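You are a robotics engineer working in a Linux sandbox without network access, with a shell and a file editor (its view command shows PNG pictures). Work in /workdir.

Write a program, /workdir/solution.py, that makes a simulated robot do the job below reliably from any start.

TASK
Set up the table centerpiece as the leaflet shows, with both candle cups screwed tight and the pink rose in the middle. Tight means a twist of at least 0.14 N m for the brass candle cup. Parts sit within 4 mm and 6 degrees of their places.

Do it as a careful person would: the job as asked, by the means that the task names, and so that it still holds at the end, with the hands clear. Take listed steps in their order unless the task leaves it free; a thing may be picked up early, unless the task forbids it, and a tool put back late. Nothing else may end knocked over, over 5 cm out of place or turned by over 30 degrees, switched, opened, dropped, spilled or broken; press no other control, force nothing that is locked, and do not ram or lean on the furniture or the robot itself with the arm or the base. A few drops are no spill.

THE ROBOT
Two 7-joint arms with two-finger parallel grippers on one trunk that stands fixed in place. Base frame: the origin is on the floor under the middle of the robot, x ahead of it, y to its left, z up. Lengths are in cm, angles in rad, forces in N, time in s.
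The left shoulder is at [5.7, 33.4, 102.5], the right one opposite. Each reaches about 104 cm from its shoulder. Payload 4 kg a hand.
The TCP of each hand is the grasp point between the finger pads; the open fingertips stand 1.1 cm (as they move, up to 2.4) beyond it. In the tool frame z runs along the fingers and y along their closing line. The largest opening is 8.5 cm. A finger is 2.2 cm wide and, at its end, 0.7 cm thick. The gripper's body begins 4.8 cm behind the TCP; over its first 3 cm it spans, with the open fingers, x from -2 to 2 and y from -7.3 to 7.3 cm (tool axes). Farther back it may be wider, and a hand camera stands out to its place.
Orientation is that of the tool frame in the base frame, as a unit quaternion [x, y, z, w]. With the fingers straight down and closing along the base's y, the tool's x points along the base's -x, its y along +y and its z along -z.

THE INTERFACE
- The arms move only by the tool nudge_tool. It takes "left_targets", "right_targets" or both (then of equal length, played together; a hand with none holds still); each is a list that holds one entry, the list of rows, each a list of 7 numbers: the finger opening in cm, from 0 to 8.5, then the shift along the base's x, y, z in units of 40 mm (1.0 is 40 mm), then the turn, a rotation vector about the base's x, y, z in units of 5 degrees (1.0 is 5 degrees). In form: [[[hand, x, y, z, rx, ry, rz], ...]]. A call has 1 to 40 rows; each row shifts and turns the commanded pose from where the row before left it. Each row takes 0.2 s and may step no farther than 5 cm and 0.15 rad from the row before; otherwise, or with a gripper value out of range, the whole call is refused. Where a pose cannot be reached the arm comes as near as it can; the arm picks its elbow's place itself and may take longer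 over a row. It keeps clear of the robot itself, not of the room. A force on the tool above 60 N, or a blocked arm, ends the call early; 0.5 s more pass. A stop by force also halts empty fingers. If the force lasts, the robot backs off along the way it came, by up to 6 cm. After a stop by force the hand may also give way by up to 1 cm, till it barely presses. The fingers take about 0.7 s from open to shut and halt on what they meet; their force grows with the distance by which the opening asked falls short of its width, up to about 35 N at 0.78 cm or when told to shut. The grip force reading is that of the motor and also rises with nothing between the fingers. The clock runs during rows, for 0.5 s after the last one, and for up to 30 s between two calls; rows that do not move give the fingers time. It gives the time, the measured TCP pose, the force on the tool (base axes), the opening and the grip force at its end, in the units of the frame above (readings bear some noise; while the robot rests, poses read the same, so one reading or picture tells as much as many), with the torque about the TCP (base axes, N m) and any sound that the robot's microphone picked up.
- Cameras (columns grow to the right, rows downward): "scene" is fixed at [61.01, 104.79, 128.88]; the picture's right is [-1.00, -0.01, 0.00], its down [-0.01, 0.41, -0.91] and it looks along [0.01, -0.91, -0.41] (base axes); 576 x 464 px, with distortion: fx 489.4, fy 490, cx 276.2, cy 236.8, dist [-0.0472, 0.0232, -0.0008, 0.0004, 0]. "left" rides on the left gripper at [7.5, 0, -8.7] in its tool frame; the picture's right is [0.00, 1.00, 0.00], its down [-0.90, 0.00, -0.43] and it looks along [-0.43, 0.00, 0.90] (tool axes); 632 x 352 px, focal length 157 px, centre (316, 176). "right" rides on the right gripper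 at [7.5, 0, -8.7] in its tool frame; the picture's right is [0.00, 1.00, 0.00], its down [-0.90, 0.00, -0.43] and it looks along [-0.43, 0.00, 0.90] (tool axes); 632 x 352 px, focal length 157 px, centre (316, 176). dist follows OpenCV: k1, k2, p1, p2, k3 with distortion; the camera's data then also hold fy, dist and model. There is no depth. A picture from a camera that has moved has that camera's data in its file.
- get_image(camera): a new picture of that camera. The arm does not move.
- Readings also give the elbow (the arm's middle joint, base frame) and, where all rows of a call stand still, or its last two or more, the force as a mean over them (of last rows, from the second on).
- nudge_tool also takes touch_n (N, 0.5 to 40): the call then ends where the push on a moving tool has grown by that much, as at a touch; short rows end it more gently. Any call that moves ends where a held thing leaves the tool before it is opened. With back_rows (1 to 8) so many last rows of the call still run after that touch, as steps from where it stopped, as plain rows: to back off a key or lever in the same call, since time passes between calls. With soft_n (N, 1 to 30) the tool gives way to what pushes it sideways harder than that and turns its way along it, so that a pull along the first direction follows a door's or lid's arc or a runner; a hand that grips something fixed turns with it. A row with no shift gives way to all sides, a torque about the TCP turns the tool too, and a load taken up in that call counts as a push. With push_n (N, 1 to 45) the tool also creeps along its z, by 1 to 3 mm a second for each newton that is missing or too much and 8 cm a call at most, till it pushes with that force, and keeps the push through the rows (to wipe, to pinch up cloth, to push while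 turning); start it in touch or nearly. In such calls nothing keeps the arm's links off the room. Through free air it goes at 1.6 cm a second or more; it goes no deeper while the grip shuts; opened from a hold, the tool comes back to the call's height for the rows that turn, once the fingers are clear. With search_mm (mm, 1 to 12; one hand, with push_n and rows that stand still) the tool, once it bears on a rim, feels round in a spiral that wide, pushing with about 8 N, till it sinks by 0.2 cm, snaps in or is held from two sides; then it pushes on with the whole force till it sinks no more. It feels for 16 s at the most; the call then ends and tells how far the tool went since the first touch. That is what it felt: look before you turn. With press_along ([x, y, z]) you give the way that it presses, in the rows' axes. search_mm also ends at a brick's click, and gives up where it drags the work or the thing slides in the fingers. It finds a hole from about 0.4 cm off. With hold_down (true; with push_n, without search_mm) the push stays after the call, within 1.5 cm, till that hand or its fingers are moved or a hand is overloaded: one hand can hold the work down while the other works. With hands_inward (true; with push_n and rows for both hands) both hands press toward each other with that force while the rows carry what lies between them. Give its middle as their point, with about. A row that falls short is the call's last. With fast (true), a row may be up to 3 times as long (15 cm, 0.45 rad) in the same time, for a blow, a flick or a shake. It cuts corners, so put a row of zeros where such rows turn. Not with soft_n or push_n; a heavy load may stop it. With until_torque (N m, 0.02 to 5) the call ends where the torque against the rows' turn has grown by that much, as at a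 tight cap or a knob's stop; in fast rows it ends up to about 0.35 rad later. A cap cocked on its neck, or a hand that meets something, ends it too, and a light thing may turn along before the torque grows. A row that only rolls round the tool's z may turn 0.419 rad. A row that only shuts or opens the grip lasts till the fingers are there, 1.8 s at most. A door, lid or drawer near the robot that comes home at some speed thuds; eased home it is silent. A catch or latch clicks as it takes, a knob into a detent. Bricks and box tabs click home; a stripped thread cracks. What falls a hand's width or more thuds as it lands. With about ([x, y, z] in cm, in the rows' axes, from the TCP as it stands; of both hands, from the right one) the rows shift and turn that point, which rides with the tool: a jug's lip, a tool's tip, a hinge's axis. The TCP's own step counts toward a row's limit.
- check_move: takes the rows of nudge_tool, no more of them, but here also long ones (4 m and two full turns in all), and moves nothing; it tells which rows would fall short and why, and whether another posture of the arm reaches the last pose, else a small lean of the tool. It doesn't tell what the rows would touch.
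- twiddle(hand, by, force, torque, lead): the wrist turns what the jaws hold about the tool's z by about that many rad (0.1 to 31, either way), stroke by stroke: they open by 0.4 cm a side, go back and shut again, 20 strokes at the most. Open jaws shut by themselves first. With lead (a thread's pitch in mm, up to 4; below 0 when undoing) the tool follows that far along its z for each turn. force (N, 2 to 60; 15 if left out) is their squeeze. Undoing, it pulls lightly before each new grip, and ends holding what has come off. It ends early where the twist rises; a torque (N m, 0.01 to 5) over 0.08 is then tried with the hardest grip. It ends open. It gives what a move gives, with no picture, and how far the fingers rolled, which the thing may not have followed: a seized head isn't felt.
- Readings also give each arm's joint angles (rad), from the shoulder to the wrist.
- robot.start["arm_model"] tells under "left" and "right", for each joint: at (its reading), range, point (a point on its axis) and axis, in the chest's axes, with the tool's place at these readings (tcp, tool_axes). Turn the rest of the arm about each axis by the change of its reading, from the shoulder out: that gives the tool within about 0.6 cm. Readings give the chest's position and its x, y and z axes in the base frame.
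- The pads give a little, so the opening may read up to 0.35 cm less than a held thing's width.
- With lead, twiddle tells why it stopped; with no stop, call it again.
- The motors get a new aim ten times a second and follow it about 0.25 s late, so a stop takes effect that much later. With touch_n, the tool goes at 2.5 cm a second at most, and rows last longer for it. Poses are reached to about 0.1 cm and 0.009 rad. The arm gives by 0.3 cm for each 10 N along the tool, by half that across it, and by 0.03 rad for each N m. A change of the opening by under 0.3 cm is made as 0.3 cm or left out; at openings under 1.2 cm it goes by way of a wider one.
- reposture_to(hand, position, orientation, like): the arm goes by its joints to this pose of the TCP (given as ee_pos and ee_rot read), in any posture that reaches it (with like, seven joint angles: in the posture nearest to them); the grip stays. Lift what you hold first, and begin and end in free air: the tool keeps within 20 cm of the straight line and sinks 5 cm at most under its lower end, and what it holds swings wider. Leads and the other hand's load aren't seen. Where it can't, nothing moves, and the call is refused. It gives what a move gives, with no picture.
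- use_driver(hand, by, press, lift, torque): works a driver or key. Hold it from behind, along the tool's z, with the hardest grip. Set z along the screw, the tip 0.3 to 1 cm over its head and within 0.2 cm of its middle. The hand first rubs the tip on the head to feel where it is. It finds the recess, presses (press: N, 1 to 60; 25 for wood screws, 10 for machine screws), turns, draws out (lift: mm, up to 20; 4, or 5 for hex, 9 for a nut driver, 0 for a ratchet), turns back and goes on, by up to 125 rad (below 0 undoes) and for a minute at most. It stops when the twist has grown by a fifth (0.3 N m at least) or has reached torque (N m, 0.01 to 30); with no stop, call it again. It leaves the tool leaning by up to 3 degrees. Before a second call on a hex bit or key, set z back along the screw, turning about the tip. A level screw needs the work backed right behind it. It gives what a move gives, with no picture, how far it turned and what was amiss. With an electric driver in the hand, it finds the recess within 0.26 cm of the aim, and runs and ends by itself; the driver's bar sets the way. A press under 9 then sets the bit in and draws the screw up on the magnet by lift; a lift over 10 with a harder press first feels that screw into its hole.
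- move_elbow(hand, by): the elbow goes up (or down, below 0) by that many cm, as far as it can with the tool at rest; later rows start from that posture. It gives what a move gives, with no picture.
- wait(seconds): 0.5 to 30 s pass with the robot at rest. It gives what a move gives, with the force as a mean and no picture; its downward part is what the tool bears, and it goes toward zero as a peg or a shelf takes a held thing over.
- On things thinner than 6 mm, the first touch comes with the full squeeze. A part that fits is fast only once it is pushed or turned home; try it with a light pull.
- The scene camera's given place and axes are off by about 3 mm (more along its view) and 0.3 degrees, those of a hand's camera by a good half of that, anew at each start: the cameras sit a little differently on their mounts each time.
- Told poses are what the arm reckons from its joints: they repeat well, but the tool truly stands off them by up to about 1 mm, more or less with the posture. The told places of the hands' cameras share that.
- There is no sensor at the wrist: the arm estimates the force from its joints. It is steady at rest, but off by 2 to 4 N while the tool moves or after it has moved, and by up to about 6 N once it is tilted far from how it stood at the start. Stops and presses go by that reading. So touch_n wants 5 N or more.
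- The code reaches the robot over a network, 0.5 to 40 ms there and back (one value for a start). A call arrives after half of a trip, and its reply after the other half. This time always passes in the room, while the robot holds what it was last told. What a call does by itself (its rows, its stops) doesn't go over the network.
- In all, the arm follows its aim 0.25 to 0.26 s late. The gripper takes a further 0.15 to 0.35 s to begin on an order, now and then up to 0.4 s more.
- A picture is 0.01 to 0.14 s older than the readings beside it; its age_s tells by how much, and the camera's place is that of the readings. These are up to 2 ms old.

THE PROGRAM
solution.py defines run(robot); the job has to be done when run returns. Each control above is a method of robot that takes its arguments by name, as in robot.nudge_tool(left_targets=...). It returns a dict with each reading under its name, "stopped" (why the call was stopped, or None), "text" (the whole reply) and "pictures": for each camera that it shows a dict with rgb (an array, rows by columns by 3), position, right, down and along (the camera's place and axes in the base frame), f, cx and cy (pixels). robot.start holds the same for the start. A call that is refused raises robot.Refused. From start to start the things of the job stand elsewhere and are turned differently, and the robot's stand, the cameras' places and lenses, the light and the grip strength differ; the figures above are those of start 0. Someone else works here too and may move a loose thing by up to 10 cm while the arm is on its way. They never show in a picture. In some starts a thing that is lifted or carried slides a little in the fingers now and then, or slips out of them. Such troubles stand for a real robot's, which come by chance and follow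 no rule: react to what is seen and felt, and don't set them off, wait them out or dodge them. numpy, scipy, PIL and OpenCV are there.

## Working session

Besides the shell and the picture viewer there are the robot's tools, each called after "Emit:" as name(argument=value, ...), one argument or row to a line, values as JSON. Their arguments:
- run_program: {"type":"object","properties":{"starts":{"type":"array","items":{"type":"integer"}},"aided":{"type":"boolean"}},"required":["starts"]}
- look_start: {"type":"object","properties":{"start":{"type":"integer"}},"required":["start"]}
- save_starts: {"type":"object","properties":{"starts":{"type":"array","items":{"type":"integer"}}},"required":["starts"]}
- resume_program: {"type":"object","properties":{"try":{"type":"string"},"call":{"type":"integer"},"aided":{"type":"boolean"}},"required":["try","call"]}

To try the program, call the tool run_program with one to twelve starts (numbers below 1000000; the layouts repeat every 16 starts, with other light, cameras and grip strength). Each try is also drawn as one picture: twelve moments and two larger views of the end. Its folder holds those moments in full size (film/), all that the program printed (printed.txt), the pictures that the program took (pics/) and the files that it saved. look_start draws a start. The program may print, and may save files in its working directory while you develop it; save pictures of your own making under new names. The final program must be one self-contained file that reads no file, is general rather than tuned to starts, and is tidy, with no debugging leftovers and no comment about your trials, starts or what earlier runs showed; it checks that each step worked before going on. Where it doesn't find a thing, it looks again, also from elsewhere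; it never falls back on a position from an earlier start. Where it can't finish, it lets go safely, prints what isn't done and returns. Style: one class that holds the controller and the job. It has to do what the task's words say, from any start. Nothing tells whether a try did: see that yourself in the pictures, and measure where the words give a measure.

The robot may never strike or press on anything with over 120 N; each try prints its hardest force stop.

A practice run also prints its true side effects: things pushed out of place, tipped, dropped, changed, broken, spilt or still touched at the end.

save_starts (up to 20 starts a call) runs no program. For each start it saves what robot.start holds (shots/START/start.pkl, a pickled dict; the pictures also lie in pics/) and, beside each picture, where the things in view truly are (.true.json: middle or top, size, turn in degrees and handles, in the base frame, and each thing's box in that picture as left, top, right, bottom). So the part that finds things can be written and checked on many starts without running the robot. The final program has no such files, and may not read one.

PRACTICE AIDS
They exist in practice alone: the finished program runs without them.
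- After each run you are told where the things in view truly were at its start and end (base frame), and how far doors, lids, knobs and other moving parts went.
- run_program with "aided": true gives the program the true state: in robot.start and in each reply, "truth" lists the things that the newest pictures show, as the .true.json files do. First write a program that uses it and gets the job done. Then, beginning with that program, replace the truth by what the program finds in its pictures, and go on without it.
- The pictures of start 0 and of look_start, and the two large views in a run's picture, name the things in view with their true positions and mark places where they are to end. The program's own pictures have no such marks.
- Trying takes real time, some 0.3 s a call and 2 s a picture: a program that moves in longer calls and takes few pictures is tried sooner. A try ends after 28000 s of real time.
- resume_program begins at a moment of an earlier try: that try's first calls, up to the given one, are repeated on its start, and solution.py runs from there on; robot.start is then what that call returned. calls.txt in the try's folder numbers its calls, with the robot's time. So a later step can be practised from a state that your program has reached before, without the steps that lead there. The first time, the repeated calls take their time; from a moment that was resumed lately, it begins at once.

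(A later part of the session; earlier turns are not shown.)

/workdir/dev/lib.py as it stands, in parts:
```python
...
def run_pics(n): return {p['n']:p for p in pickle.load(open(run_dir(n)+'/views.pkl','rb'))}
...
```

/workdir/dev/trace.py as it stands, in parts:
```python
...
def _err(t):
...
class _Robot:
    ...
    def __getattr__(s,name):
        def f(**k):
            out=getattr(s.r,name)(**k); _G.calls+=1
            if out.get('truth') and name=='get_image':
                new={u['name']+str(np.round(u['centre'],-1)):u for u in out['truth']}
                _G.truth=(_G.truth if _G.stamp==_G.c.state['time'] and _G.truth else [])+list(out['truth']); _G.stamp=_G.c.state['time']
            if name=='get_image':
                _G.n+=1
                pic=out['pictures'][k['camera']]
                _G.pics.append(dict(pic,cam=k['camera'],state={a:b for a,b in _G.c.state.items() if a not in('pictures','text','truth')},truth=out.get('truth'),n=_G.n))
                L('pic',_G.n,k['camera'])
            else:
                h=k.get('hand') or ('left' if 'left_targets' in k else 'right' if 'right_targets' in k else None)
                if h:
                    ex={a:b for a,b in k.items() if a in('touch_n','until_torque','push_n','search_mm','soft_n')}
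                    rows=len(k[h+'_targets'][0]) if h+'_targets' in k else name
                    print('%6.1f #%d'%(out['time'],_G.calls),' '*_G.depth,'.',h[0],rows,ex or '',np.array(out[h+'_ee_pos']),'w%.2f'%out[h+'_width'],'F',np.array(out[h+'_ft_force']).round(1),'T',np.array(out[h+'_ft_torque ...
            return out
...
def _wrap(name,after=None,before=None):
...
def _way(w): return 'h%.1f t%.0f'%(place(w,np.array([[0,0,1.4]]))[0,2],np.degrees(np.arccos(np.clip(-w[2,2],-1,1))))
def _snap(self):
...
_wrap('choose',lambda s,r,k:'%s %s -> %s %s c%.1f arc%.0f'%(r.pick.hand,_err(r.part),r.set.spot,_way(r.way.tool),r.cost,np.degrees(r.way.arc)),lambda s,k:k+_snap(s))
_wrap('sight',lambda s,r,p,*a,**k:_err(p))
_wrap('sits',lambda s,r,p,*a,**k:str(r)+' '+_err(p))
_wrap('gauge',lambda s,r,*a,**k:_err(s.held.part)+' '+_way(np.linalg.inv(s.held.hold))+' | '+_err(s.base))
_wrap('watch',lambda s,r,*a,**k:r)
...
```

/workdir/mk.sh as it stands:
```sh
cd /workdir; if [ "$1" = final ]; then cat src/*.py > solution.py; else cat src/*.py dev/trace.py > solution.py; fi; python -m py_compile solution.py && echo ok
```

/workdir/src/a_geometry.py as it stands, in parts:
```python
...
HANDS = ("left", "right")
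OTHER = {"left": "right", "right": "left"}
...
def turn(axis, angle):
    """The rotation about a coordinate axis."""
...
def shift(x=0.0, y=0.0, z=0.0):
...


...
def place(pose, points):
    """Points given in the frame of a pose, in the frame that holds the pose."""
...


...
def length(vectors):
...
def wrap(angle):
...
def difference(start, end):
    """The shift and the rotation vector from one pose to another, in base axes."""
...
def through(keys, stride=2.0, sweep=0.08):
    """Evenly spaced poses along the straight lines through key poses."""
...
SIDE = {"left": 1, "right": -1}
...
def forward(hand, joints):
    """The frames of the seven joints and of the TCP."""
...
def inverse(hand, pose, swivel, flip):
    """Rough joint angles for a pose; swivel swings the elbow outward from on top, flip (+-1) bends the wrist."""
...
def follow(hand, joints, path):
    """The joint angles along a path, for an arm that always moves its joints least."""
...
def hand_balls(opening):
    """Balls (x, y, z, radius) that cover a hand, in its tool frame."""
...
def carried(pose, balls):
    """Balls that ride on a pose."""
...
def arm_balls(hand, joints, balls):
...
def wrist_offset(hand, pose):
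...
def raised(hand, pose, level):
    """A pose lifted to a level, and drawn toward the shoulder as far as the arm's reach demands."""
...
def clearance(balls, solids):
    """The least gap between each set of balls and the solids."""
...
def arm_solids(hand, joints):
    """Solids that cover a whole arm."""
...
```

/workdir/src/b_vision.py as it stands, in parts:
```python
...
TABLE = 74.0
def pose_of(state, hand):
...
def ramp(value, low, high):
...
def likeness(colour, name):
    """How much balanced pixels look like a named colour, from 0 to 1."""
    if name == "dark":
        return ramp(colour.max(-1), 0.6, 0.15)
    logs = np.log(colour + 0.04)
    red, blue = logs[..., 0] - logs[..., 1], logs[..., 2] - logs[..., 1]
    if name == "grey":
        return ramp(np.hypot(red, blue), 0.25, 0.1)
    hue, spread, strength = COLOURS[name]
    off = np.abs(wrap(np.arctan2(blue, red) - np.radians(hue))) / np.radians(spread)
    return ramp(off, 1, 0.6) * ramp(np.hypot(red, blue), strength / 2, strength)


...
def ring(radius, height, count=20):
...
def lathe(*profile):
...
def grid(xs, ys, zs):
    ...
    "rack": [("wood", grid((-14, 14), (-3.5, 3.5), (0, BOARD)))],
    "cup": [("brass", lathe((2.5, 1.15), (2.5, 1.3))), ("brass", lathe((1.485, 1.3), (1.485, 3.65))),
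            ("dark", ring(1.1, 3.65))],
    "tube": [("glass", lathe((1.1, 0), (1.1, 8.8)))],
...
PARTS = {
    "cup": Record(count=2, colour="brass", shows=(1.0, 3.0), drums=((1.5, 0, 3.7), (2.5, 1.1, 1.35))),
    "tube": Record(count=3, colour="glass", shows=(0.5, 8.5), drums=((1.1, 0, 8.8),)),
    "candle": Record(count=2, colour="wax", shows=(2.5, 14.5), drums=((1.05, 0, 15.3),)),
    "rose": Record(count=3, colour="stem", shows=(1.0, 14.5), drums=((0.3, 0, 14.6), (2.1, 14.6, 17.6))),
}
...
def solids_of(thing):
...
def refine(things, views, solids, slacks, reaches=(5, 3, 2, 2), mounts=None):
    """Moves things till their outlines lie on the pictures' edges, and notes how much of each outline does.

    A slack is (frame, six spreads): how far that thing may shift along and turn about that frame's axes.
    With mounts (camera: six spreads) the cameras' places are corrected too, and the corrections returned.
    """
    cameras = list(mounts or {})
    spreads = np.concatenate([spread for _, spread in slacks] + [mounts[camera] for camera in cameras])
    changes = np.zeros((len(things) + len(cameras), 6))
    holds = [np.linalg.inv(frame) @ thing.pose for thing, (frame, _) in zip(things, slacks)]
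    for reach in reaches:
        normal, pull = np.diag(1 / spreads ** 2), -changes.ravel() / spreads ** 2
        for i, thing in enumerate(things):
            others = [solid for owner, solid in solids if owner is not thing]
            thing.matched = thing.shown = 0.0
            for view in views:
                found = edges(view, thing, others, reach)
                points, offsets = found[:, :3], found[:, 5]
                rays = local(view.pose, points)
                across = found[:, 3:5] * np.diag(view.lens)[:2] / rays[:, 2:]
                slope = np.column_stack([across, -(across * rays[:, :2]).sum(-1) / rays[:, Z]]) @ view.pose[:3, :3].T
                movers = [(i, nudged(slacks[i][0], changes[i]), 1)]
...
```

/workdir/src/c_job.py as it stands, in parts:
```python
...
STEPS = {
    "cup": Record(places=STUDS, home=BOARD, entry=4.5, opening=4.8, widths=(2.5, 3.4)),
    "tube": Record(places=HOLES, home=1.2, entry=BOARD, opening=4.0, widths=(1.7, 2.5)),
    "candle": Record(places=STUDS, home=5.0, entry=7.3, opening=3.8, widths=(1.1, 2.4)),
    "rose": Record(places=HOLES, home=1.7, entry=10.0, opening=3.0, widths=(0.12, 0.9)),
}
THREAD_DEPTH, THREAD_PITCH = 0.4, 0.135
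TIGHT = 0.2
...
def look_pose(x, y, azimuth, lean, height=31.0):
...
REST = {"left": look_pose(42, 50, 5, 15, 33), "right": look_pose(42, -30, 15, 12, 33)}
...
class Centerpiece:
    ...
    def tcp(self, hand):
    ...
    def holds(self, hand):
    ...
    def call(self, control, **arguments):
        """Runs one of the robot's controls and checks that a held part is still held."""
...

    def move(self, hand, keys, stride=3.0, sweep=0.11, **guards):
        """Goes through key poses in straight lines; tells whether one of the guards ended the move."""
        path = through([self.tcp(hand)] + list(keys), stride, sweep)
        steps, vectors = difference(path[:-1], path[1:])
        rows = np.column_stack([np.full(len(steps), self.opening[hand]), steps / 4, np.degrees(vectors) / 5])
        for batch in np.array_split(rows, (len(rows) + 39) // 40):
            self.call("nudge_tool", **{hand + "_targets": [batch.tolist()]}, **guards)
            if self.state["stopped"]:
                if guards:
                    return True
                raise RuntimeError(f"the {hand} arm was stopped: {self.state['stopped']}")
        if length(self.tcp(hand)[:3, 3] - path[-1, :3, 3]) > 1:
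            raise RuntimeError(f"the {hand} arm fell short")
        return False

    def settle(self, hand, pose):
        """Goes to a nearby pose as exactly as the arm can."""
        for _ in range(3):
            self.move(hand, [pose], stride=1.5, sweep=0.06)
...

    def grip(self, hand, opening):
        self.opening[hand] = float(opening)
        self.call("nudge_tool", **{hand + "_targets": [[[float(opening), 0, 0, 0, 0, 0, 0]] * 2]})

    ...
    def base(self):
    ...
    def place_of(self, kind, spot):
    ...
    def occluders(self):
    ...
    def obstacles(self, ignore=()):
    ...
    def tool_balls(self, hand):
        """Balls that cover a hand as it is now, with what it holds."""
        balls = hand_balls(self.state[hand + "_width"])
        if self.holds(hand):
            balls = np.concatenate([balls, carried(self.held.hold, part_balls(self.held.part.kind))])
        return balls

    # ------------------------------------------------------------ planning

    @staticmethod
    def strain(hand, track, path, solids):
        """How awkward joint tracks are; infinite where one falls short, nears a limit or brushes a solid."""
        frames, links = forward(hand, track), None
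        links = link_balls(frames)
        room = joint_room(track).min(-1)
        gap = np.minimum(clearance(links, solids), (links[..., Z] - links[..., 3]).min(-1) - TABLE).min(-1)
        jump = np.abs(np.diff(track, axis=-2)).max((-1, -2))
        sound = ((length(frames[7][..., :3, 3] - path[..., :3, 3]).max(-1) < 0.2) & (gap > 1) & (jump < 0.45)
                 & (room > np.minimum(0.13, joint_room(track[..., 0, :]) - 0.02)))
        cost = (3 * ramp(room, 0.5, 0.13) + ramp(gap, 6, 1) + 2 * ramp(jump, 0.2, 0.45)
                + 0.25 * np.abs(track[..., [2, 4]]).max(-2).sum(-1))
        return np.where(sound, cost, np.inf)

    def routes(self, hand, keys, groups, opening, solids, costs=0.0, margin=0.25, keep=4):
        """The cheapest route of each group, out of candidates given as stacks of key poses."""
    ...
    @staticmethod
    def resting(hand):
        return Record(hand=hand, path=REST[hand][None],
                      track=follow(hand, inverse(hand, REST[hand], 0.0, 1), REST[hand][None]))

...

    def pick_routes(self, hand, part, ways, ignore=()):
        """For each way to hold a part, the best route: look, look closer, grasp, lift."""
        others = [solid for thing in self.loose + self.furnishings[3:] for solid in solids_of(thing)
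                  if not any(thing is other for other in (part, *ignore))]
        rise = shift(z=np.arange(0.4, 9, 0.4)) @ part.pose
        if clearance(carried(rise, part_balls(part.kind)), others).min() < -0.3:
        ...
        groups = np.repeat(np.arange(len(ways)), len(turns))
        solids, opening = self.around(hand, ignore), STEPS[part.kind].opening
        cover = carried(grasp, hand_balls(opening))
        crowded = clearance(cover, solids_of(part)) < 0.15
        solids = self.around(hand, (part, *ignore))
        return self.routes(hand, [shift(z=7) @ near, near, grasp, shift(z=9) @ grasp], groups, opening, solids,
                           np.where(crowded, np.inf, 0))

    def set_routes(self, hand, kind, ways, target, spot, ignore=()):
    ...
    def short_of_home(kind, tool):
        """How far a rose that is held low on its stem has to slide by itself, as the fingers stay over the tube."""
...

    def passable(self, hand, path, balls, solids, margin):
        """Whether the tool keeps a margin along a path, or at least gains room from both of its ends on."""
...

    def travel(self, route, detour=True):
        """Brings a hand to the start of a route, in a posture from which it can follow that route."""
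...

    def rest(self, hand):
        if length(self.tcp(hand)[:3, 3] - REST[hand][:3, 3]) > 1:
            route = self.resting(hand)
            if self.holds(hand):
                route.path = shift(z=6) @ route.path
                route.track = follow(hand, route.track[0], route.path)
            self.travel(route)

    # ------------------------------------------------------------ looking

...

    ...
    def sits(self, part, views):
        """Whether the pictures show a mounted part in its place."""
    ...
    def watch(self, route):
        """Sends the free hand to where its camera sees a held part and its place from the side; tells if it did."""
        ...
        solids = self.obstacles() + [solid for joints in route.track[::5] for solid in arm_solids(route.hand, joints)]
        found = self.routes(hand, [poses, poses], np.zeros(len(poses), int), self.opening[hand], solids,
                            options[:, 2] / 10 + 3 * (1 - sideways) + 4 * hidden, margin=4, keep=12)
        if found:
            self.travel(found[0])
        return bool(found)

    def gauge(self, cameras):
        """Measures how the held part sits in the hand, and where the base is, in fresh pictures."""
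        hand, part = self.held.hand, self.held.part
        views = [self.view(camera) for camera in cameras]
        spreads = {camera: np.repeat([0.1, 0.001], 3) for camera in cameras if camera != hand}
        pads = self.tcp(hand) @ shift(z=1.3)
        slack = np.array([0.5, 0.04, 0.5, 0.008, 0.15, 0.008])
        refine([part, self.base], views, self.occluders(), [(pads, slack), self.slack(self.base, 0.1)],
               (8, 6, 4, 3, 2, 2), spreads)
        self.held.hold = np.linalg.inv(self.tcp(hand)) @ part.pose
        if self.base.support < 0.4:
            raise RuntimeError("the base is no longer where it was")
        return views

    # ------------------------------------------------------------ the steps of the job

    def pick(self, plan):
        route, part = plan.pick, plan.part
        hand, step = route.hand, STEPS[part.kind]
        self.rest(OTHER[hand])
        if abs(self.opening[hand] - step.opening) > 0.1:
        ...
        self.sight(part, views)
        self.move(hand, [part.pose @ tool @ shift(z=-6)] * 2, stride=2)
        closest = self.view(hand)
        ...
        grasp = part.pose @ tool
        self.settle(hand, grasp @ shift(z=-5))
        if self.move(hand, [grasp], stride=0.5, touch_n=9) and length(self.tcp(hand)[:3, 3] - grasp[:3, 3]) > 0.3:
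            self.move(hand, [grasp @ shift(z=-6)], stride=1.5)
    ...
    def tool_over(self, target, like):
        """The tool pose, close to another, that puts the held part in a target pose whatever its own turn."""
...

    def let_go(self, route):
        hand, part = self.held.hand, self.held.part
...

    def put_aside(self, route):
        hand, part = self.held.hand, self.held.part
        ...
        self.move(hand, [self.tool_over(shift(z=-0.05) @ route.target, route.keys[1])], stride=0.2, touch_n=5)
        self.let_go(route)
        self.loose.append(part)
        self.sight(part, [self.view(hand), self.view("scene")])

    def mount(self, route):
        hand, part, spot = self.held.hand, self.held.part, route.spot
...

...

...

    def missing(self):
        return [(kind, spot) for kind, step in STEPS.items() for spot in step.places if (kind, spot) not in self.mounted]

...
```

```bash
cd /workdir/runs/017_start0; sed -n 312,340p log.txt | grep -v ' pic '| cut -c1-420; cd /workdir/dev; cat > t8.py <<'EOF'
from lib import *
P=run_pics('017')
p=[p for p in P.values() if 313<p['state']['time']<314][0];st=p['state']
jl,jr=[np.array(st[h+'_joint angles']) for h in HANDS];print(jl,jr)
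for h in HANDS: print(length(wrist_offset(h,pose_of(st,h))))
print(clearance(arm_balls('left',jl,hand_balls(3)),arm_solids('right',jr)))
EOF
python t8.py; ls /workdir/runs/017_start0/film
```

```text
 305.2 #241   . l 2  [81.   30.59 83.35] w2.97 F [-0.6  1.3  0.4] T [-0.21  0.03 -0.03]  
 305.9 #242   . l 1  [81.01 30.59 83.43] w2.97 F [-0.5  0.   0.5] T [ 0.05 -0.01 -0.05]  
 306.7 #243   . l 1  [81.09 30.61 83.53] w2.97 F [-1.2 -0.6  0.4] T [ 0.08  0.   -0.13]  
 306.7 #243   > gauge 
 306.7 #246   < gauge cup@[81.55 30.9  81.46] t0.5 ERR[0.05 0.1  0.26] -2.5 sup0.55 h2.6 t17 | base@[70.18 20.18 76.27] t0.0 ERR[0.08 0.08 0.07] 0.5 sup0.92 cpu0.3
 307.6 #247   . l 1  [81.02 30.57 83.02] w2.97 F [-0.9 -1.6  1.6] T [ 0.21 -0.04 -0.03]  
 308.4 #248   . l 1  [81.01 30.55 82.98] w2.97 F [-0.9 -1.7  1.4] T [ 0.21 -0.04 -0.01]  
 309.9 #249   . l 7 {'touch_n': 5.5} [81.   30.58 82.25] w2.97 F [-0.1 -2.1  2.6] T [0.32 0.06 0.01] stopped in row 5 (left hand): the force on the tool changed by as much as was asked; the commanded pose now lies on the row's line, as far along as the tool got 
 311.1 #250   . l 3  [81.   30.52 83.35] w2.97 F [0.3 0.1 0.2] T [-0.1   0.07 -0.12]  
 311.9 #251   . l 1  [80.97 30.52 83.31] w2.97 F [0.7 0.3 0.2] T [-0.14  0.11 -0.1 ]  
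 312.6 #252   . l 1  [80.97 30.64 83.53] w2.97 F [ 0.3  0.4 -0.7] T [-0.1   0.02 -0.15]  
 313.3 #253   . l 1  [80.96 30.53 83.33] w2.97 F [ 0.   0.3 -0.8] T [-0.11 -0.02 -0.04]  
 313.3 #253   > gauge 
 313.3 #256   < gauge cup@[81.41 30.85 81.26] t2.1 ERR[0.11 0.15 0.36] 2.1 sup0.59 h2.6 t19 | base@[70.14 20.2  76.27] t0.0 ERR[ 0.04 -0.    0.07] 0.7 sup0.93 cpu0.2
 314.3 #257   . l 1  [80.88 30.54 82.98] w2.97 F [ 0.8 -1.2  1.2] T [0.03 0.14 0.03]  
 315.0 #258   . l 1  [80.81 30.59 82.93] w2.97 F [-0.1 -1.   0. ] T [ 0.08 -0.02  0.01]  
 316.8 #259   . l 7 {'touch_n': 5.5} [80.88 30.57 82.25] w2.97 F [ 0.7 -1.   3.3] T [ 0.07  0.15 -0.04] stopped in row 7 (left hand): the force on the tool changed by as much as was asked; the commanded pose now lies on the row's line, as far along as the tool got 
 317.9 #260   . l 3  [80.61 30.8  82.24] w2.97 F [ 1.7  0.8 -2.6] T [-0.05  0.2  -0.11]  
 317.9 #260  ! mount RuntimeError('the left arm fell short') 
 317.9 #260  > survey 
 323.6 #261   . l 25  [ 42.22  49.73 114.08] w2.97 F [ 1.3 -0.4 -1.4] T [ 0.    0.17 -0.15]  
 323.6 #261  ! survey RuntimeError('the left arm fell short') 
 323.6 #261  > survey 
[ 0.19  1.1   0.27  0.77 -0.08  1.05 -0.6 ] [ 0.17  1.01 -0.56  1.27 -1.11  0.21  1.79]
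68.36976045488348
59.15559340095481
5.304015496918135
00_0s.png
01_53s.png
02_97s.png
03_163s.png
04_218s.png
05_302s.png
06_402s.png
07_478s.png
08_580s.png
09_696s.png
10_842s.png
11_957s.png
```

```bash
cd /workdir; cat > solution.py <<'EOF'
def run(robot):
    print(robot.start["text"])
    r=robot.wait(seconds=2)
    print(r["text"])
    r=robot.nudge_tool(left_targets=[[[0,0,0,0.1,0,0,0]]*2])
    print(r["text"])
EOF
```

```text
(no output)
```

Emit:
resume_program(
  try="017_start0",
  call=260,
)

```text
start 0: the program ran to its end; ended at 322 s after 2 calls; force stops 0; side effects: cp cup1 is still touched; picture: runs/018_start0/film.png
truly, at the start (base frame, cm): centerpiece base middle [69.8, 19.5, 76.2], turned -136.0 degrees; glass tube vase middle [78.2, 41.9, 78.4], turned -158.0 degrees; white silk rose middle [39.0, 12.1, 75.2], turned 118.0 degrees; glass tube vase middle [88.4, 17.8, 78.4], turned -162.0 degrees; pink silk rose middle [66.5, -6.1, 75.2], turned -159.0 degrees; glass tube vase middle [91.6, 48.4, 78.4], turned 101.0 degrees; white silk rose middle [48.7, 1.1, 83.4], turned -57.0 degrees; red taper candle middle [97.6, 31.8, 82.7], turned -135.0 degrees; red taper candle middle [58.4, -9.1, 82.7], turned -137.0 degrees; brass candle cup middle [66.5, 33.9, 75.8], turned 83.0 degrees; brass candle cup middle [57.6, 21.6, 75.8], turned -134.0 degrees; rose holder middle [51.2, -1.5, 75.8], turned -137.0 degrees
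truly, at the end (base frame, cm): centerpiece base middle [70.0, 20.2, 76.2], turned -136.0 degrees; glass tube vase middle [78.2, 41.9, 78.4], turned -158.0 degrees; white silk rose middle [39.0, 12.1, 75.2], turned 118.0 degrees; glass tube vase middle [88.4, 17.8, 78.4], turned -162.0 degrees; pink silk rose middle [66.5, -6.1, 75.2], turned -159.0 degrees; glass tube vase middle [91.6, 48.4, 78.4], turned 101.0 degrees; white silk rose middle [48.7, 1.1, 83.4], turned -57.0 degrees; red taper candle middle [97.6, 31.8, 82.7], turned -135.0 degrees; red taper candle middle [58.4, -9.1, 82.7], turned -137.0 degrees; brass candle cup middle [58.8, 9.5, 79.7], turned 47.0 degrees; brass candle cup middle [81.3, 30.8, 82.1], turned -91.0 degrees; vase holder middle [90.2, 39.2, 75.8], turned -135.0 degrees; centerpiece leaflet middle [94.9, 0.0, 87.3], turned -129.0 degrees; rose holder middle [51.2, -1.5, 75.8], turned -137.0 degrees
time: 318.7
left_ee_pos: [80.86, 30.56, 83.71]
left_ee_rot: [0.95, 0.264, 0.159, -0.042]
left_ft_force: [1.8, 0.2, -1.0]
left_ft_torque: [-0.12, 0.27, -0.19]
left_width: 2.97
left_grasp_force: 34.9
left_joint angles: [0.208, 1.066, 0.274, 0.838, -0.056, 0.983, -0.621]
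left_elbow: [42.23, 26.0, 122.7]
right_ee_pos: [72.59, 15.21, 93.05]
right_ee_rot: [0.751, 0.434, 0.431, -0.251]
right_ft_force: [-1.5, -0.3, 2.7]
right_ft_torque: [0.03, -0.07, 0.03]
right_width: 8.51
right_grasp_force: 0.0
right_joint angles: [0.161, 1.018, -0.571, 1.272, -1.091, 0.206, 1.782]
right_elbow: [41.2, -27.9, 124.9]
left joints allow a turn about the tool's z of: [4.014, -2.793]
chest position: [0.02, 0.01, 102.48]
chest axes: [[1.0, 0.0, -0.0001], [0.0, 1.0, 0.0], [0.0001, 0.0, 1.0]]
time: 321.2
left_ee_pos: [80.85, 30.55, 83.66]
left_ee_rot: [0.95, 0.264, 0.159, -0.042]
left_ft_force: [1.1, 0.0, -1.2]
left_mean force: [1.09, 0.08, -1.18]
left_ft_torque: [-0.1, 0.18, -0.2]
left_width: 2.97
left_grasp_force: 35.0
left_joint angles: [0.208, 1.068, 0.274, 0.836, -0.056, 0.984, -0.621]
left_elbow: [42.29, 26.0, 122.6]
right_ee_pos: [72.59, 15.21, 93.05]
right_ee_rot: [0.751, 0.434, 0.431, -0.251]
right_ft_force: [-1.6, -0.3, 2.7]
right_mean force: [-1.64, -0.33, 2.77]
right_ft_torque: [0.03, -0.07, 0.03]
right_width: 8.51
right_grasp_force: 0.0
right_joint angles: [0.161, 1.018, -0.571, 1.272, -1.091, 0.206, 1.782]
right_elbow: [41.2, -27.9, 124.9]
chest position: [0.01, 0.01, 102.48]
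chest axes: [[1.0, 0.0, 0.0], [0.0, 1.0, 0.0], [0.0, 0.0, 1.0]]
time: 322.1
left_ee_pos: [80.88, 30.53, 84.45]
left_ee_rot: [0.95, 0.264, 0.159, -0.042]
left_ft_force: [-0.3, -0.9, -1.1]
left_ft_torque: [0.07, -0.06, -0.11]
left_width: 2.97
left_grasp_force: 35.5
left_joint angles: [0.206, 1.059, 0.274, 0.827, -0.056, 1.0, -0.62]
left_elbow: [42.1, 26.0, 122.9]
right_ee_pos: [72.59, 15.21, 93.05]
right_ee_rot: [0.751, 0.434, 0.431, -0.251]
right_ft_force: [-1.6, -0.2, 2.7]
right_ft_torque: [0.02, -0.08, 0.01]
right_width: 8.51
right_grasp_force: 0.1
right_joint angles: [0.161, 1.018, -0.571, 1.272, -1.091, 0.206, 1.782]
right_elbow: [41.2, -27.9, 124.9]
left joints allow a turn about the tool's z of: [4.014, -2.793]
chest position: [0.01, 0.01, 102.48]
chest axes: [[1.0, 0.0, 0.0], [0.0, 1.0, 0.0], [0.0, 0.0, 1.0]]
```

View /workdir/runs/017_start0/film/05_302s.png

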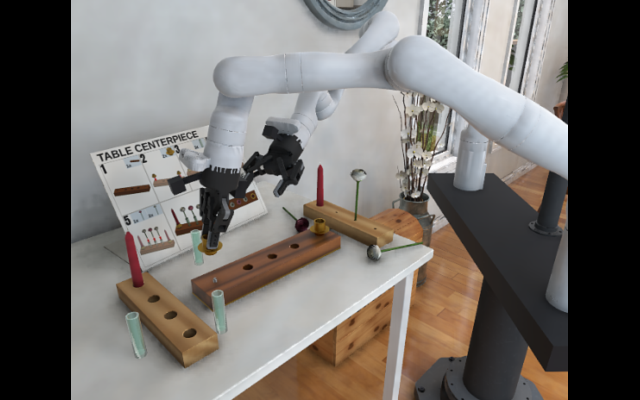

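```bash
cd /workdir; python - <<'EOF'
import re
b=open('src/b_vision.py').read()
b=b.replace('''        return ramp(colour.max(-1), 0.6, 0.15)
''','''        return -np.log(colour.max(-1) + 0.1)
''')
b=b.replace('''    changes = np.zeros((len(things) + len(cameras), 6))
''','''    changes = np.zeros((len(things) + len(cameras), 6))
    for view in views:
        if view.camera in cameras:
            changes[len(things) + cameras.index(view.camera)] = np.concatenate(
                difference(np.eye(4), np.linalg.inv(view.told) @ view.pose))
''')
b=b.replace('''    "cup": [("brass", lathe((2.5, 1.15), (2.5, 1.3))), ("brass", lathe((1.485, 1.3), (1.485, 3.65))),
            ("dark", ring(1.1, 3.65))],''','''    "cup": [("brass", lathe((1.1, 0), (1.1, 1.2))), ("brass", lathe((2.5, 1.2), (2.5, 1.4))),
            ("brass", lathe((1.5, 1.4), (1.5, 3.7))), ("dark", ring(1.17, 3.7))],''')
open('src/b_vision.py','w').write(b)

c=open('src/c_job.py').read()
def sub(start,end,new):
    global c
    i=c.index(start);j=c.index(end,i)
    c=c[:i]+new+c[j:]
sub('    def move(self','    def grip(self','''    def move(self, hand, keys, stride=3.0, sweep=0.11, **guards):
        """Goes through key poses in straight lines; tells whether one of the guards ended the move."""
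        for stops in (list(keys), [keys[-1]]):
            path = through([self.tcp(hand)] + stops, stride, sweep)
            steps, vectors = difference(path[:-1], path[1:])
            rows = np.column_stack([np.full(len(steps), self.opening[hand]), steps / 4, np.degrees(vectors) / 5])
            for batch in np.array_split(rows, (len(rows) + 39) // 40):
                self.call("nudge_tool", **{hand + "_targets": [batch.tolist()]}, **guards)
                if self.state["stopped"] and guards:
                    return True
                if self.state["stopped"]:
                    raise RuntimeError(f"the {hand} arm was stopped: {self.state['stopped']}")
            step, vector = difference(self.tcp(hand), keys[-1])
            if length(step) < 0.7 and length(vector) < 0.07:
                return False
        raise RuntimeError(f"the {hand} arm fell short")

''')
c=c.replace('''        frames, links = forward(hand, track), None
''','''        frames = forward(hand, track)
''')
c=c.replace('''        solids, opening = self.around(hand, ignore), STEPS[part.kind].opening
        cover = carried(grasp, hand_balls(opening))
        crowded = clearance(cover, solids_of(part)) < 0.15
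        solids = self.around(hand, (part, *ignore))
        return self.routes(hand, [shift(z=7) @ near, near, grasp, shift(z=9) @ grasp], groups, opening, solids,
                           np.where(crowded, np.inf, 0))
''','''        opening = STEPS[part.kind].opening
        crowded = clearance(carried(grasp, hand_balls(opening)), solids_of(part)) < 0.15
        return self.routes(hand, [shift(z=7) @ near, near, grasp, shift(z=9) @ grasp], groups, opening,
                           self.around(hand, (part, *ignore)), np.where(crowded, np.inf, 0))
''')
sub('    def travel(self','    def rest(self','''    def straight_way(self, route, solids):
        """Key poses that lead up, across and down to a route and leave the arm in a good posture for it, or None."""
        hand, goal = route.hand, route.path[0]
        here, onward = self.tcp(hand), np.concatenate([route.path[:1], route.path])
        planned = self.strain(hand, np.concatenate([route.track[:1], route.track]), onward, solids)
        for level in max(here[Z, 3], goal[Z, 3]) + np.array([0, 4, 8, 13, 19, 26]):
            keys = [raised(hand, here, level), raised(hand, goal, level), goal]
            path = through([here] + keys)
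            if self.passable(path, self.tool_balls(hand), solids, 2.5):
                track = follow(hand, self.joints(hand), path)
                if (np.isfinite(self.strain(hand, track, path, solids))
                        and self.strain(hand, follow(hand, track[-1], onward), onward, solids) < planned + 0.6):
                    return keys
        return None

    def swinging_way(self, route, solids, extra):
        """Two poses high over the table and the joint angles to swing to between them, or None."""
        hand, goal = route.hand, route.path[0]
        here = self.tcp(hand)
        level = max(here[Z, 3], goal[Z, 3], TABLE + 28) + extra
        up, down = through([here, raised(hand, here, level)]), through([goal, raised(hand, goal, level)])
        rise, descent = follow(hand, self.joints(hand), up), follow(hand, route.track[0], down)
        swing = np.linspace(rise[-1], descent[-1], 40)
        path = forward(hand, swing)[7]
        line = np.linspace(path[0, :3, 3], path[-1, :3, 3], 40)
        sound = (length(path[:, None, :3, 3] - line).min(-1).max() < 18 and path[:, Z, 3].min() > level - 4.5
                 and self.passable(np.concatenate([up, path, down[::-1]]), self.tool_balls(hand), solids, 3.0)
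                 and all(np.isfinite(self.strain(hand, track, poses, solids))
                         for track, poses in ((rise, up), (swing, path), (descent, down))))
        return (up[-1], down[-1], descent[-1]) if sound else None

    def go(self, route):
        """Brings a hand to the start of a route if there is a clear way; tells whether there was one."""
        hand = route.hand
        solids = self.obstacles() + arm_solids(OTHER[hand], self.joints(OTHER[hand]))
        keys = self.straight_way(route, solids)
        if keys:
            self.move(hand, keys)
            return True
        for extra in (0, 5, 10, 16):
            way = self.swinging_way(route, solids, extra)
            if way:
                start, end, joints = way
                self.move(hand, [start])
                try:
                    self.call("reposture_to", hand=hand, position=end[:3, 3].tolist(), like=joints.tolist(),
                              orientation=Rotation.from_matrix(end[:3, :3]).as_quat().tolist())
                except self.robot.Refused:
                    continue
                if self.state["stopped"]:
                    raise RuntimeError(f"the {hand} arm was stopped: {self.state['stopped']}")
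                self.move(hand, [route.path[0]])
                return True
        return False

    def travel(self, route):
        """Brings a hand to the start of a route, if need be by way of easy postures high over the table."""
        hand = route.hand
        for x, y, azimuth in ((52, 20, 0), (45, 38, 0), (52, 25, -40), (60, 30, 30)):
            if self.go(route):
                return
            self.go(self.hovering(hand, look_pose(x, y * SIDE[hand], azimuth * SIDE[hand], 25, 42)))
        raise RuntimeError(f"the {hand} arm has no clear way")

''')
sub('    def rest(self','    # ------------------------------------------------------------ looking','''    def rest(self, hand):
        """Takes a hand out of the way, and first the other one if that bars it."""
        route = self.hovering(hand, shift(z=6 * self.holds(hand)) @ REST[hand])
        if length(self.tcp(hand)[:3, 3] - route.path[0, :3, 3]) > 1 and not self.go(route):
            self.go(self.hovering(OTHER[hand], shift(z=6 * self.holds(OTHER[hand])) @ REST[OTHER[hand]]))
            self.travel(route)

''')
sub('    def resting(hand)','    def pick_routes','''    def hovering(hand, pose):
        """A route of a single pose, with the elbow on top."""
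        return Record(hand=hand, path=pose[None], track=follow(hand, inverse(hand, pose, 0.0, 1), pose[None]))

    def around(self, hand, ignore=()):
        """The obstacles for one arm while the other rests."""
        other = OTHER[hand]
        return self.obstacles(ignore) + arm_solids(other, self.hovering(other, REST[other]).track[0])

''')
c=c.replace('''    def passable(self, hand, path, balls, solids, margin):''','''    @staticmethod
    def passable(path, balls, solids, margin):''')
c=c.replace('''        found = self.routes(hand, [poses, poses], np.zeros(len(poses), int), self.opening[hand], solids,
                            options[:, 2] / 10 + 3 * (1 - sideways) + 4 * hidden, margin=4, keep=12)
        if found:
            self.travel(found[0])
        return bool(found)
''','''        found = self.routes(hand, [poses, poses], np.arange(len(poses)) // 12, self.opening[hand], solids,
                            options[:, 2] / 10 + 3 * (1 - sideways) + 4 * hidden, margin=5)
        return any(self.go(post) for post in sorted(found.values(), key=lambda post: post.cost))
''')
sub('    def gauge(self','    # ------------------------------------------------------------ the steps','''    def gauge(self, cameras):
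        """Measures where the base is and how the held part sits; tells whether that has slid in the fingers."""
        hand, part = self.held.hand, self.held.part
        views = [self.view(camera) for camera in cameras]
        spreads = {camera: np.repeat([0.1, 0.001], 3) for camera in cameras if camera != hand}
        slack = (self.tcp(hand) @ shift(z=1.3), np.array([0.5, 0.04, 0.5, 0.008, 0.15, 0.008]))
        assumed = part.pose
        refine([part, self.base], views, self.occluders(), [slack, self.slack(self.base, 0.1)],
               (8, 6, 4, 3, 2, 2), spreads)
        part.seen = part.pose
        if self.base.support < 0.4:
            raise RuntimeError("the base is no longer where it was")
        ends = grid([0], [0], (0, PARTS[part.kind].drums[-1][2]))
        slid = length(place(part.pose, ends) - place(assumed, ends)).max() > 0.45
        if slid:
            self.held.hold = np.linalg.inv(self.tcp(hand)) @ part.pose
        part.pose = self.tcp(hand) @ self.held.hold
        return slid

''')
c=c.replace('''        self.move(hand, [part.pose @ tool @ shift(z=-6)] * 2, stride=2)''','''        self.move(hand, [part.pose @ tool @ shift(z=-6)], stride=2)''')
c=c.replace('''        self.settle(hand, grasp @ shift(z=-5))
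''','''        self.move(hand, [grasp @ shift(z=-4.5)], stride=1)
''')
sub('    def mount(self','    def missing(self','''    def insert(self, route, cameras):
        """Lowers the held part into its seat, feeling round where it lands on the rim."""
        hand, part = self.held.hand, self.held.part
        kind, step = part.kind, STEPS[part.kind]

        def over(height, aside=(0, 0)):
            return self.tool_over(self.base.pose @ shift(route.spot + aside[0], aside[1], height), route.keys[1])

        self.gauge(cameras)
        self.move(hand, [over(step.entry + 3)], stride=1, touch_n=9)
        for aside in [(0, 0), (0, 0), *ring(0.4 if kind == "rose" else 0.2, 0, 6)[[0, 3, 1, 4, 2, 5], :2]]:
            for _ in range(3):
                self.move(hand, [over(step.entry + 1.2, aside)], stride=0.6, touch_n=9)
                if not self.gauge(cameras):
                    break
            self.move(hand, [over(step.entry + 0.5, aside)], stride=0.4, touch_n=9)
            short = self.short_of_home(kind, np.linalg.inv(self.held.hold))
            depth = step.home + (THREAD_DEPTH if kind == "cup" else short)
            self.move(hand, [over(depth - (0 if short else 0.3), aside)], stride=0.2, touch_n=5.5)
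            if part.pose[Z, 3] - self.base.pose[Z, 3] < depth + (1.5 if kind == "rose" else 0.3):
                return
            self.move(hand, [shift(z=step.entry + 2 + self.base.pose[Z, 3] - part.pose[Z, 3]) @ self.tcp(hand)], stride=0.5)
        self.held.failures += 1
        self.move(hand, [over(step.entry + 6)], stride=1)
        raise RuntimeError(f"the {kind} does not go into its place")

    def mount(self, route):
        hand, part = self.held.hand, self.held.part
        self.travel(route)
        cameras = [hand, "scene"] + ([OTHER[hand]] if self.watch(route) else [])
        self.insert(route, cameras)
        self.held = None
        if part.kind == "cup":
            self.screw(hand, part, route.arc)
        self.let_go(hand, part)
        part.pose = self.place_of(part.kind, route.spot)
        self.mounted[part.kind, route.spot] = part
        if not self.sits(part, [self.view(camera) for camera in cameras]):
            raise RuntimeError(f"the {part.kind} was not seen in its place")

    def twist(self, hand, axis):
        """The torque on the tool about an upright axis, anticlockwise from above."""
        lever = (self.tcp(hand)[:3, 3] - axis) / 100
        return self.state[hand + "_ft_torque"][Z] + np.cross(lever, self.state[hand + "_ft_force"])[Z]

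    def screw(self, hand, cup, arc):
        """Turns a cup down its stud stroke by stroke, till it resists a twist.

        The torque reading drifts while the arm moves, so the twist is taken as its drop when the fingers open.
        """
        start, axis = self.tcp(hand), cup.pose[:3, 3]
        turned = 0.0

        def angle():
            change = self.tcp(hand)[:3, :3] @ start[:3, :3].T
            return arc / 2 + wrap(np.arctan2(change[X, Y], change[X, X]) - arc / 2)

        def swing(end, **guards):
            begin = angle()
            angles = np.linspace(begin, end, int(abs(end - begin) / 0.105) + 2)[1:]
            drop = np.minimum((turned + (angles - begin).clip(0)) * THREAD_PITCH / (2 * np.pi), THREAD_DEPTH)
            self.move(hand, shift(*axis) @ shift(z=-drop) @ turn(Z, -angles) @ shift(*-axis) @ start, sweep=0.14, **guards)
            return angle() - begin

        for _ in range(int(20 * np.pi / arc) + 10):
            turned += swing(arc, until_torque=0.35)
            twist = self.twist(hand, axis)
            self.grip(hand, STEPS["cup"].opening - 0.6)
            if twist - self.twist(hand, axis) > TIGHT and turned > 5.5 * np.pi:
                return
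            if angle() > arc - 0.25:
                swing(0)
            self.grip(hand, 0)
            if turned > 8 * np.pi:
                return

''')
sub('    def let_go(self','    def put_aside','''    def let_go(self, hand, part):
        self.held = None
        if self.opening[hand] == 0:
            self.grip(hand, STEPS[part.kind].opening)
        back = self.tcp(hand) @ shift(z=-6)
        self.move(hand, [back], stride=1.2)
        self.move(hand, [shift(z=5) @ back])

''')
c=c.replace("        self.let_go(route)\n","        self.let_go(hand, part)\n")
open('src/c_job.py','w').write(c)
t=open('dev/trace.py').read()
t=t.replace("""_wrap('gauge',lambda s,r,*a,**k:_err(s.held.part)+' '+_way(np.linalg.inv(s.held.hold))+' | '+_err(s.base))""",
"""_wrap('gauge',lambda s,r,*a,**k:str(r)+' '+_err(s.held.part)+' '+_way(np.linalg.inv(s.held.hold))+' | seen '+_err(Record(kind=s.held.part.kind,pose=s.held.part.seen))+' | '+_err(s.base),lambda s,*a,**k:_snap(s))""")
t=t.replace("out['stopped'] or ''","(out['stopped'] or '')[:60]")
t=t.replace("_wrap('sight',lambda s,r,p,*a,**k:_err(p))","_wrap('sight',lambda s,r,p,*a,**k:_err(p),lambda s,*a,**k:_snap(s))")
t=t.replace("_wrap('sits',lambda s,r,p,*a,**k:str(r)+' '+_err(p))","_wrap('sits',lambda s,r,p,*a,**k:str(r)+' '+_err(p),lambda s,*a,**k:_snap(s))")
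open('dev/trace.py','w').write(t)
EOF
sh mk.sh
```

```text
ok
```

Emit:
run_program(
  starts=[0,3],
  aided=true,
)

```text
start 0: the program ran to its end; ended at 1383 s after 888 calls; force stops 0; side effects: none; picture: runs/019_start0/film.png
truly, at the start (base frame, cm): centerpiece base middle [69.8, 19.5, 76.2], turned -136.0 degrees; glass tube vase middle [78.2, 41.9, 78.4], turned -158.0 degrees; white silk rose middle [39.0, 12.1, 75.2], turned 118.0 degrees; glass tube vase middle [88.4, 17.8, 78.4], turned -162.0 degrees; pink silk rose middle [66.5, -6.1, 75.2], turned -159.0 degrees; glass tube vase middle [91.6, 48.4, 78.4], turned 101.0 degrees; white silk rose middle [48.7, 1.1, 83.4], turned -57.0 degrees; red taper candle middle [97.6, 31.8, 82.7], turned -135.0 degrees; red taper candle middle [58.4, -9.1, 82.7], turned -137.0 degrees; brass candle cup middle [66.5, 33.9, 75.8], turned 83.0 degrees; brass candle cup middle [57.6, 21.6, 75.8], turned -134.0 degrees; rose holder middle [51.2, -1.5, 75.8], turned -137.0 degrees
truly, at the end (base frame, cm): centerpiece base middle [69.7, 19.6, 76.2], turned -136.0 degrees; glass tube vase middle [78.2, 41.9, 78.4], turned -158.0 degrees; white silk rose middle [39.0, 12.1, 75.2], turned 118.0 degrees; glass tube vase middle [88.4, 17.8, 78.4], turned -162.0 degrees; pink silk rose middle [66.5, -6.1, 75.2], turned -159.0 degrees; glass tube vase middle [91.6, 48.4, 78.4], turned 101.0 degrees; white silk rose middle [48.7, 1.1, 83.4], turned -57.0 degrees; red taper candle middle [97.6, 31.8, 82.7], turned -135.0 degrees; red taper candle middle [58.4, -9.1, 82.7], turned -137.0 degrees; brass candle cup middle [81.0, 30.3, 79.5], turned 137.0 degrees; brass candle cup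 middle [58.5, 9.0, 79.5], turned -163.0 degrees; vase holder middle [90.2, 39.2, 75.8], turned -135.0 degrees; rose holder middle [51.2, -1.5, 75.8], turned -137.0 degrees
Setback: the tube is no longer where it was.
Setback: the tube is no longer where it was.
Setback: the tube is no longer where it was.
Setback: the tube is no longer where it was.
Setback: the tube is no longer where it was.
Setback: the tube is no longer where it was.
Setback: the tube is no longer where it was.
Setback: the tube is no longer where it was.
Setback: the tube is no longer where it was.
Setback: the tube is no longer where it was.
Setback: the tube is no longer where it was.
Setback: the tube is no longer where it was.
Not done: the tube at -7.0 cm, the tube at +0.0 cm, the tube at +7.0 cm, the candle at -15.5 cm, the candle at +15.5 cm, the rose at -7.0 cm, the rose at +0.0 cm, the rose at +7.0 cm.
t=1383 calls=888

start 3: the program ran to its end; ended at 2063 s after 1454 calls; force stops 0; side effects: cp rose1 is still touched; cp candle0 is still touched; picture: runs/019_start3/film.png
truly, at the start (base frame, cm): centerpiece base middle [65.7, 12.0, 76.2], turned -137.0 degrees; glass tube vase middle [72.6, 45.0, 78.4], turned 6.0 degrees; white silk rose middle [45.3, 4.2, 75.2], turned 13.0 degrees; glass tube vase middle [85.7, 41.0, 78.4], turned -75.0 degrees; pink silk rose middle [53.0, -20.9, 75.2], turned -117.0 degrees; glass tube vase middle [72.6, 33.8, 78.4], turned -113.0 degrees; white silk rose middle [64.5, -12.7, 75.2], turned 119.0 degrees; red taper candle middle [91.2, 22.3, 82.7], turned -135.0 degrees; red taper candle middle [51.6, -14.1, 82.7], turned -135.0 degrees; brass candle cup middle [77.8, 9.5, 75.8], turned 116.0 degrees; brass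 candle cup middle [48.3, 12.4, 75.8], turned -155.0 degrees; rose holder middle [44.2, -6.7, 75.8], turned -135.0 degrees
truly, at the end (base frame, cm): centerpiece base middle [65.7, 12.0, 76.2], turned -137.0 degrees; glass tube vase middle [65.8, 12.0, 79.6], turned -23.0 degrees; white silk rose middle [45.3, 4.2, 75.2], turned 13.0 degrees; glass tube vase middle [70.9, 16.7, 79.6], turned -92.0 degrees; pink silk rose middle [74.0, 19.6, 99.1], turned 121.0 degrees; glass tube vase middle [60.6, 7.2, 79.6], turned -142.0 degrees; white silk rose middle [64.5, -12.7, 75.2], turned 119.0 degrees; red taper candle middle [54.8, 1.9, 86.7], turned -81.0 degrees; red taper candle middle [77.2, 22.5, 86.6], turned -92.0 degrees; brass candle cup middle [77.1, 22.5, 79.5], turned -166.0 degrees; brass candle cup middle [54.3, 1.5, 79.5], turned -123.0 degrees; vase holder middle [83.8, 29.8, 75.8], turned -135.0 degrees; centerpiece leaflet middle [87.0, -6.4, 87.3], turned -128.0 degrees; rose holder middle [44.2, -6.7, 75.8], turned -135.0 degrees
Setback: the cup is no longer where it was.
Setback: the tube is no longer where it was.
Setback: the right arm has no clear way.
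Setback: the right arm has no clear way.
Setback: the right arm has no clear way.
Setback: the right arm has no clear way.
Setback: the right arm has no clear way.
Setback: the right arm has no clear way.
Setback: the right arm has no clear way.
Setback: the right arm has no clear way.
Setback: the right arm has no clear way.
Setback: the right arm was stopped: stopped in row 7 (right hand): the arm was blocked (hand on something outside); the commanded pose is now the measured one.
Not done: the cup at -15.5 cm, the cup at +15.5 cm, the tube at -7.0 cm, the tube at +0.0 cm, the tube at +7.0 cm, the candle at -15.5 cm, the candle at +15.5 cm, the rose at -7.0 cm, the rose at +0.0 cm, the rose at +7.0 cm.
t=2063 calls=1348
```

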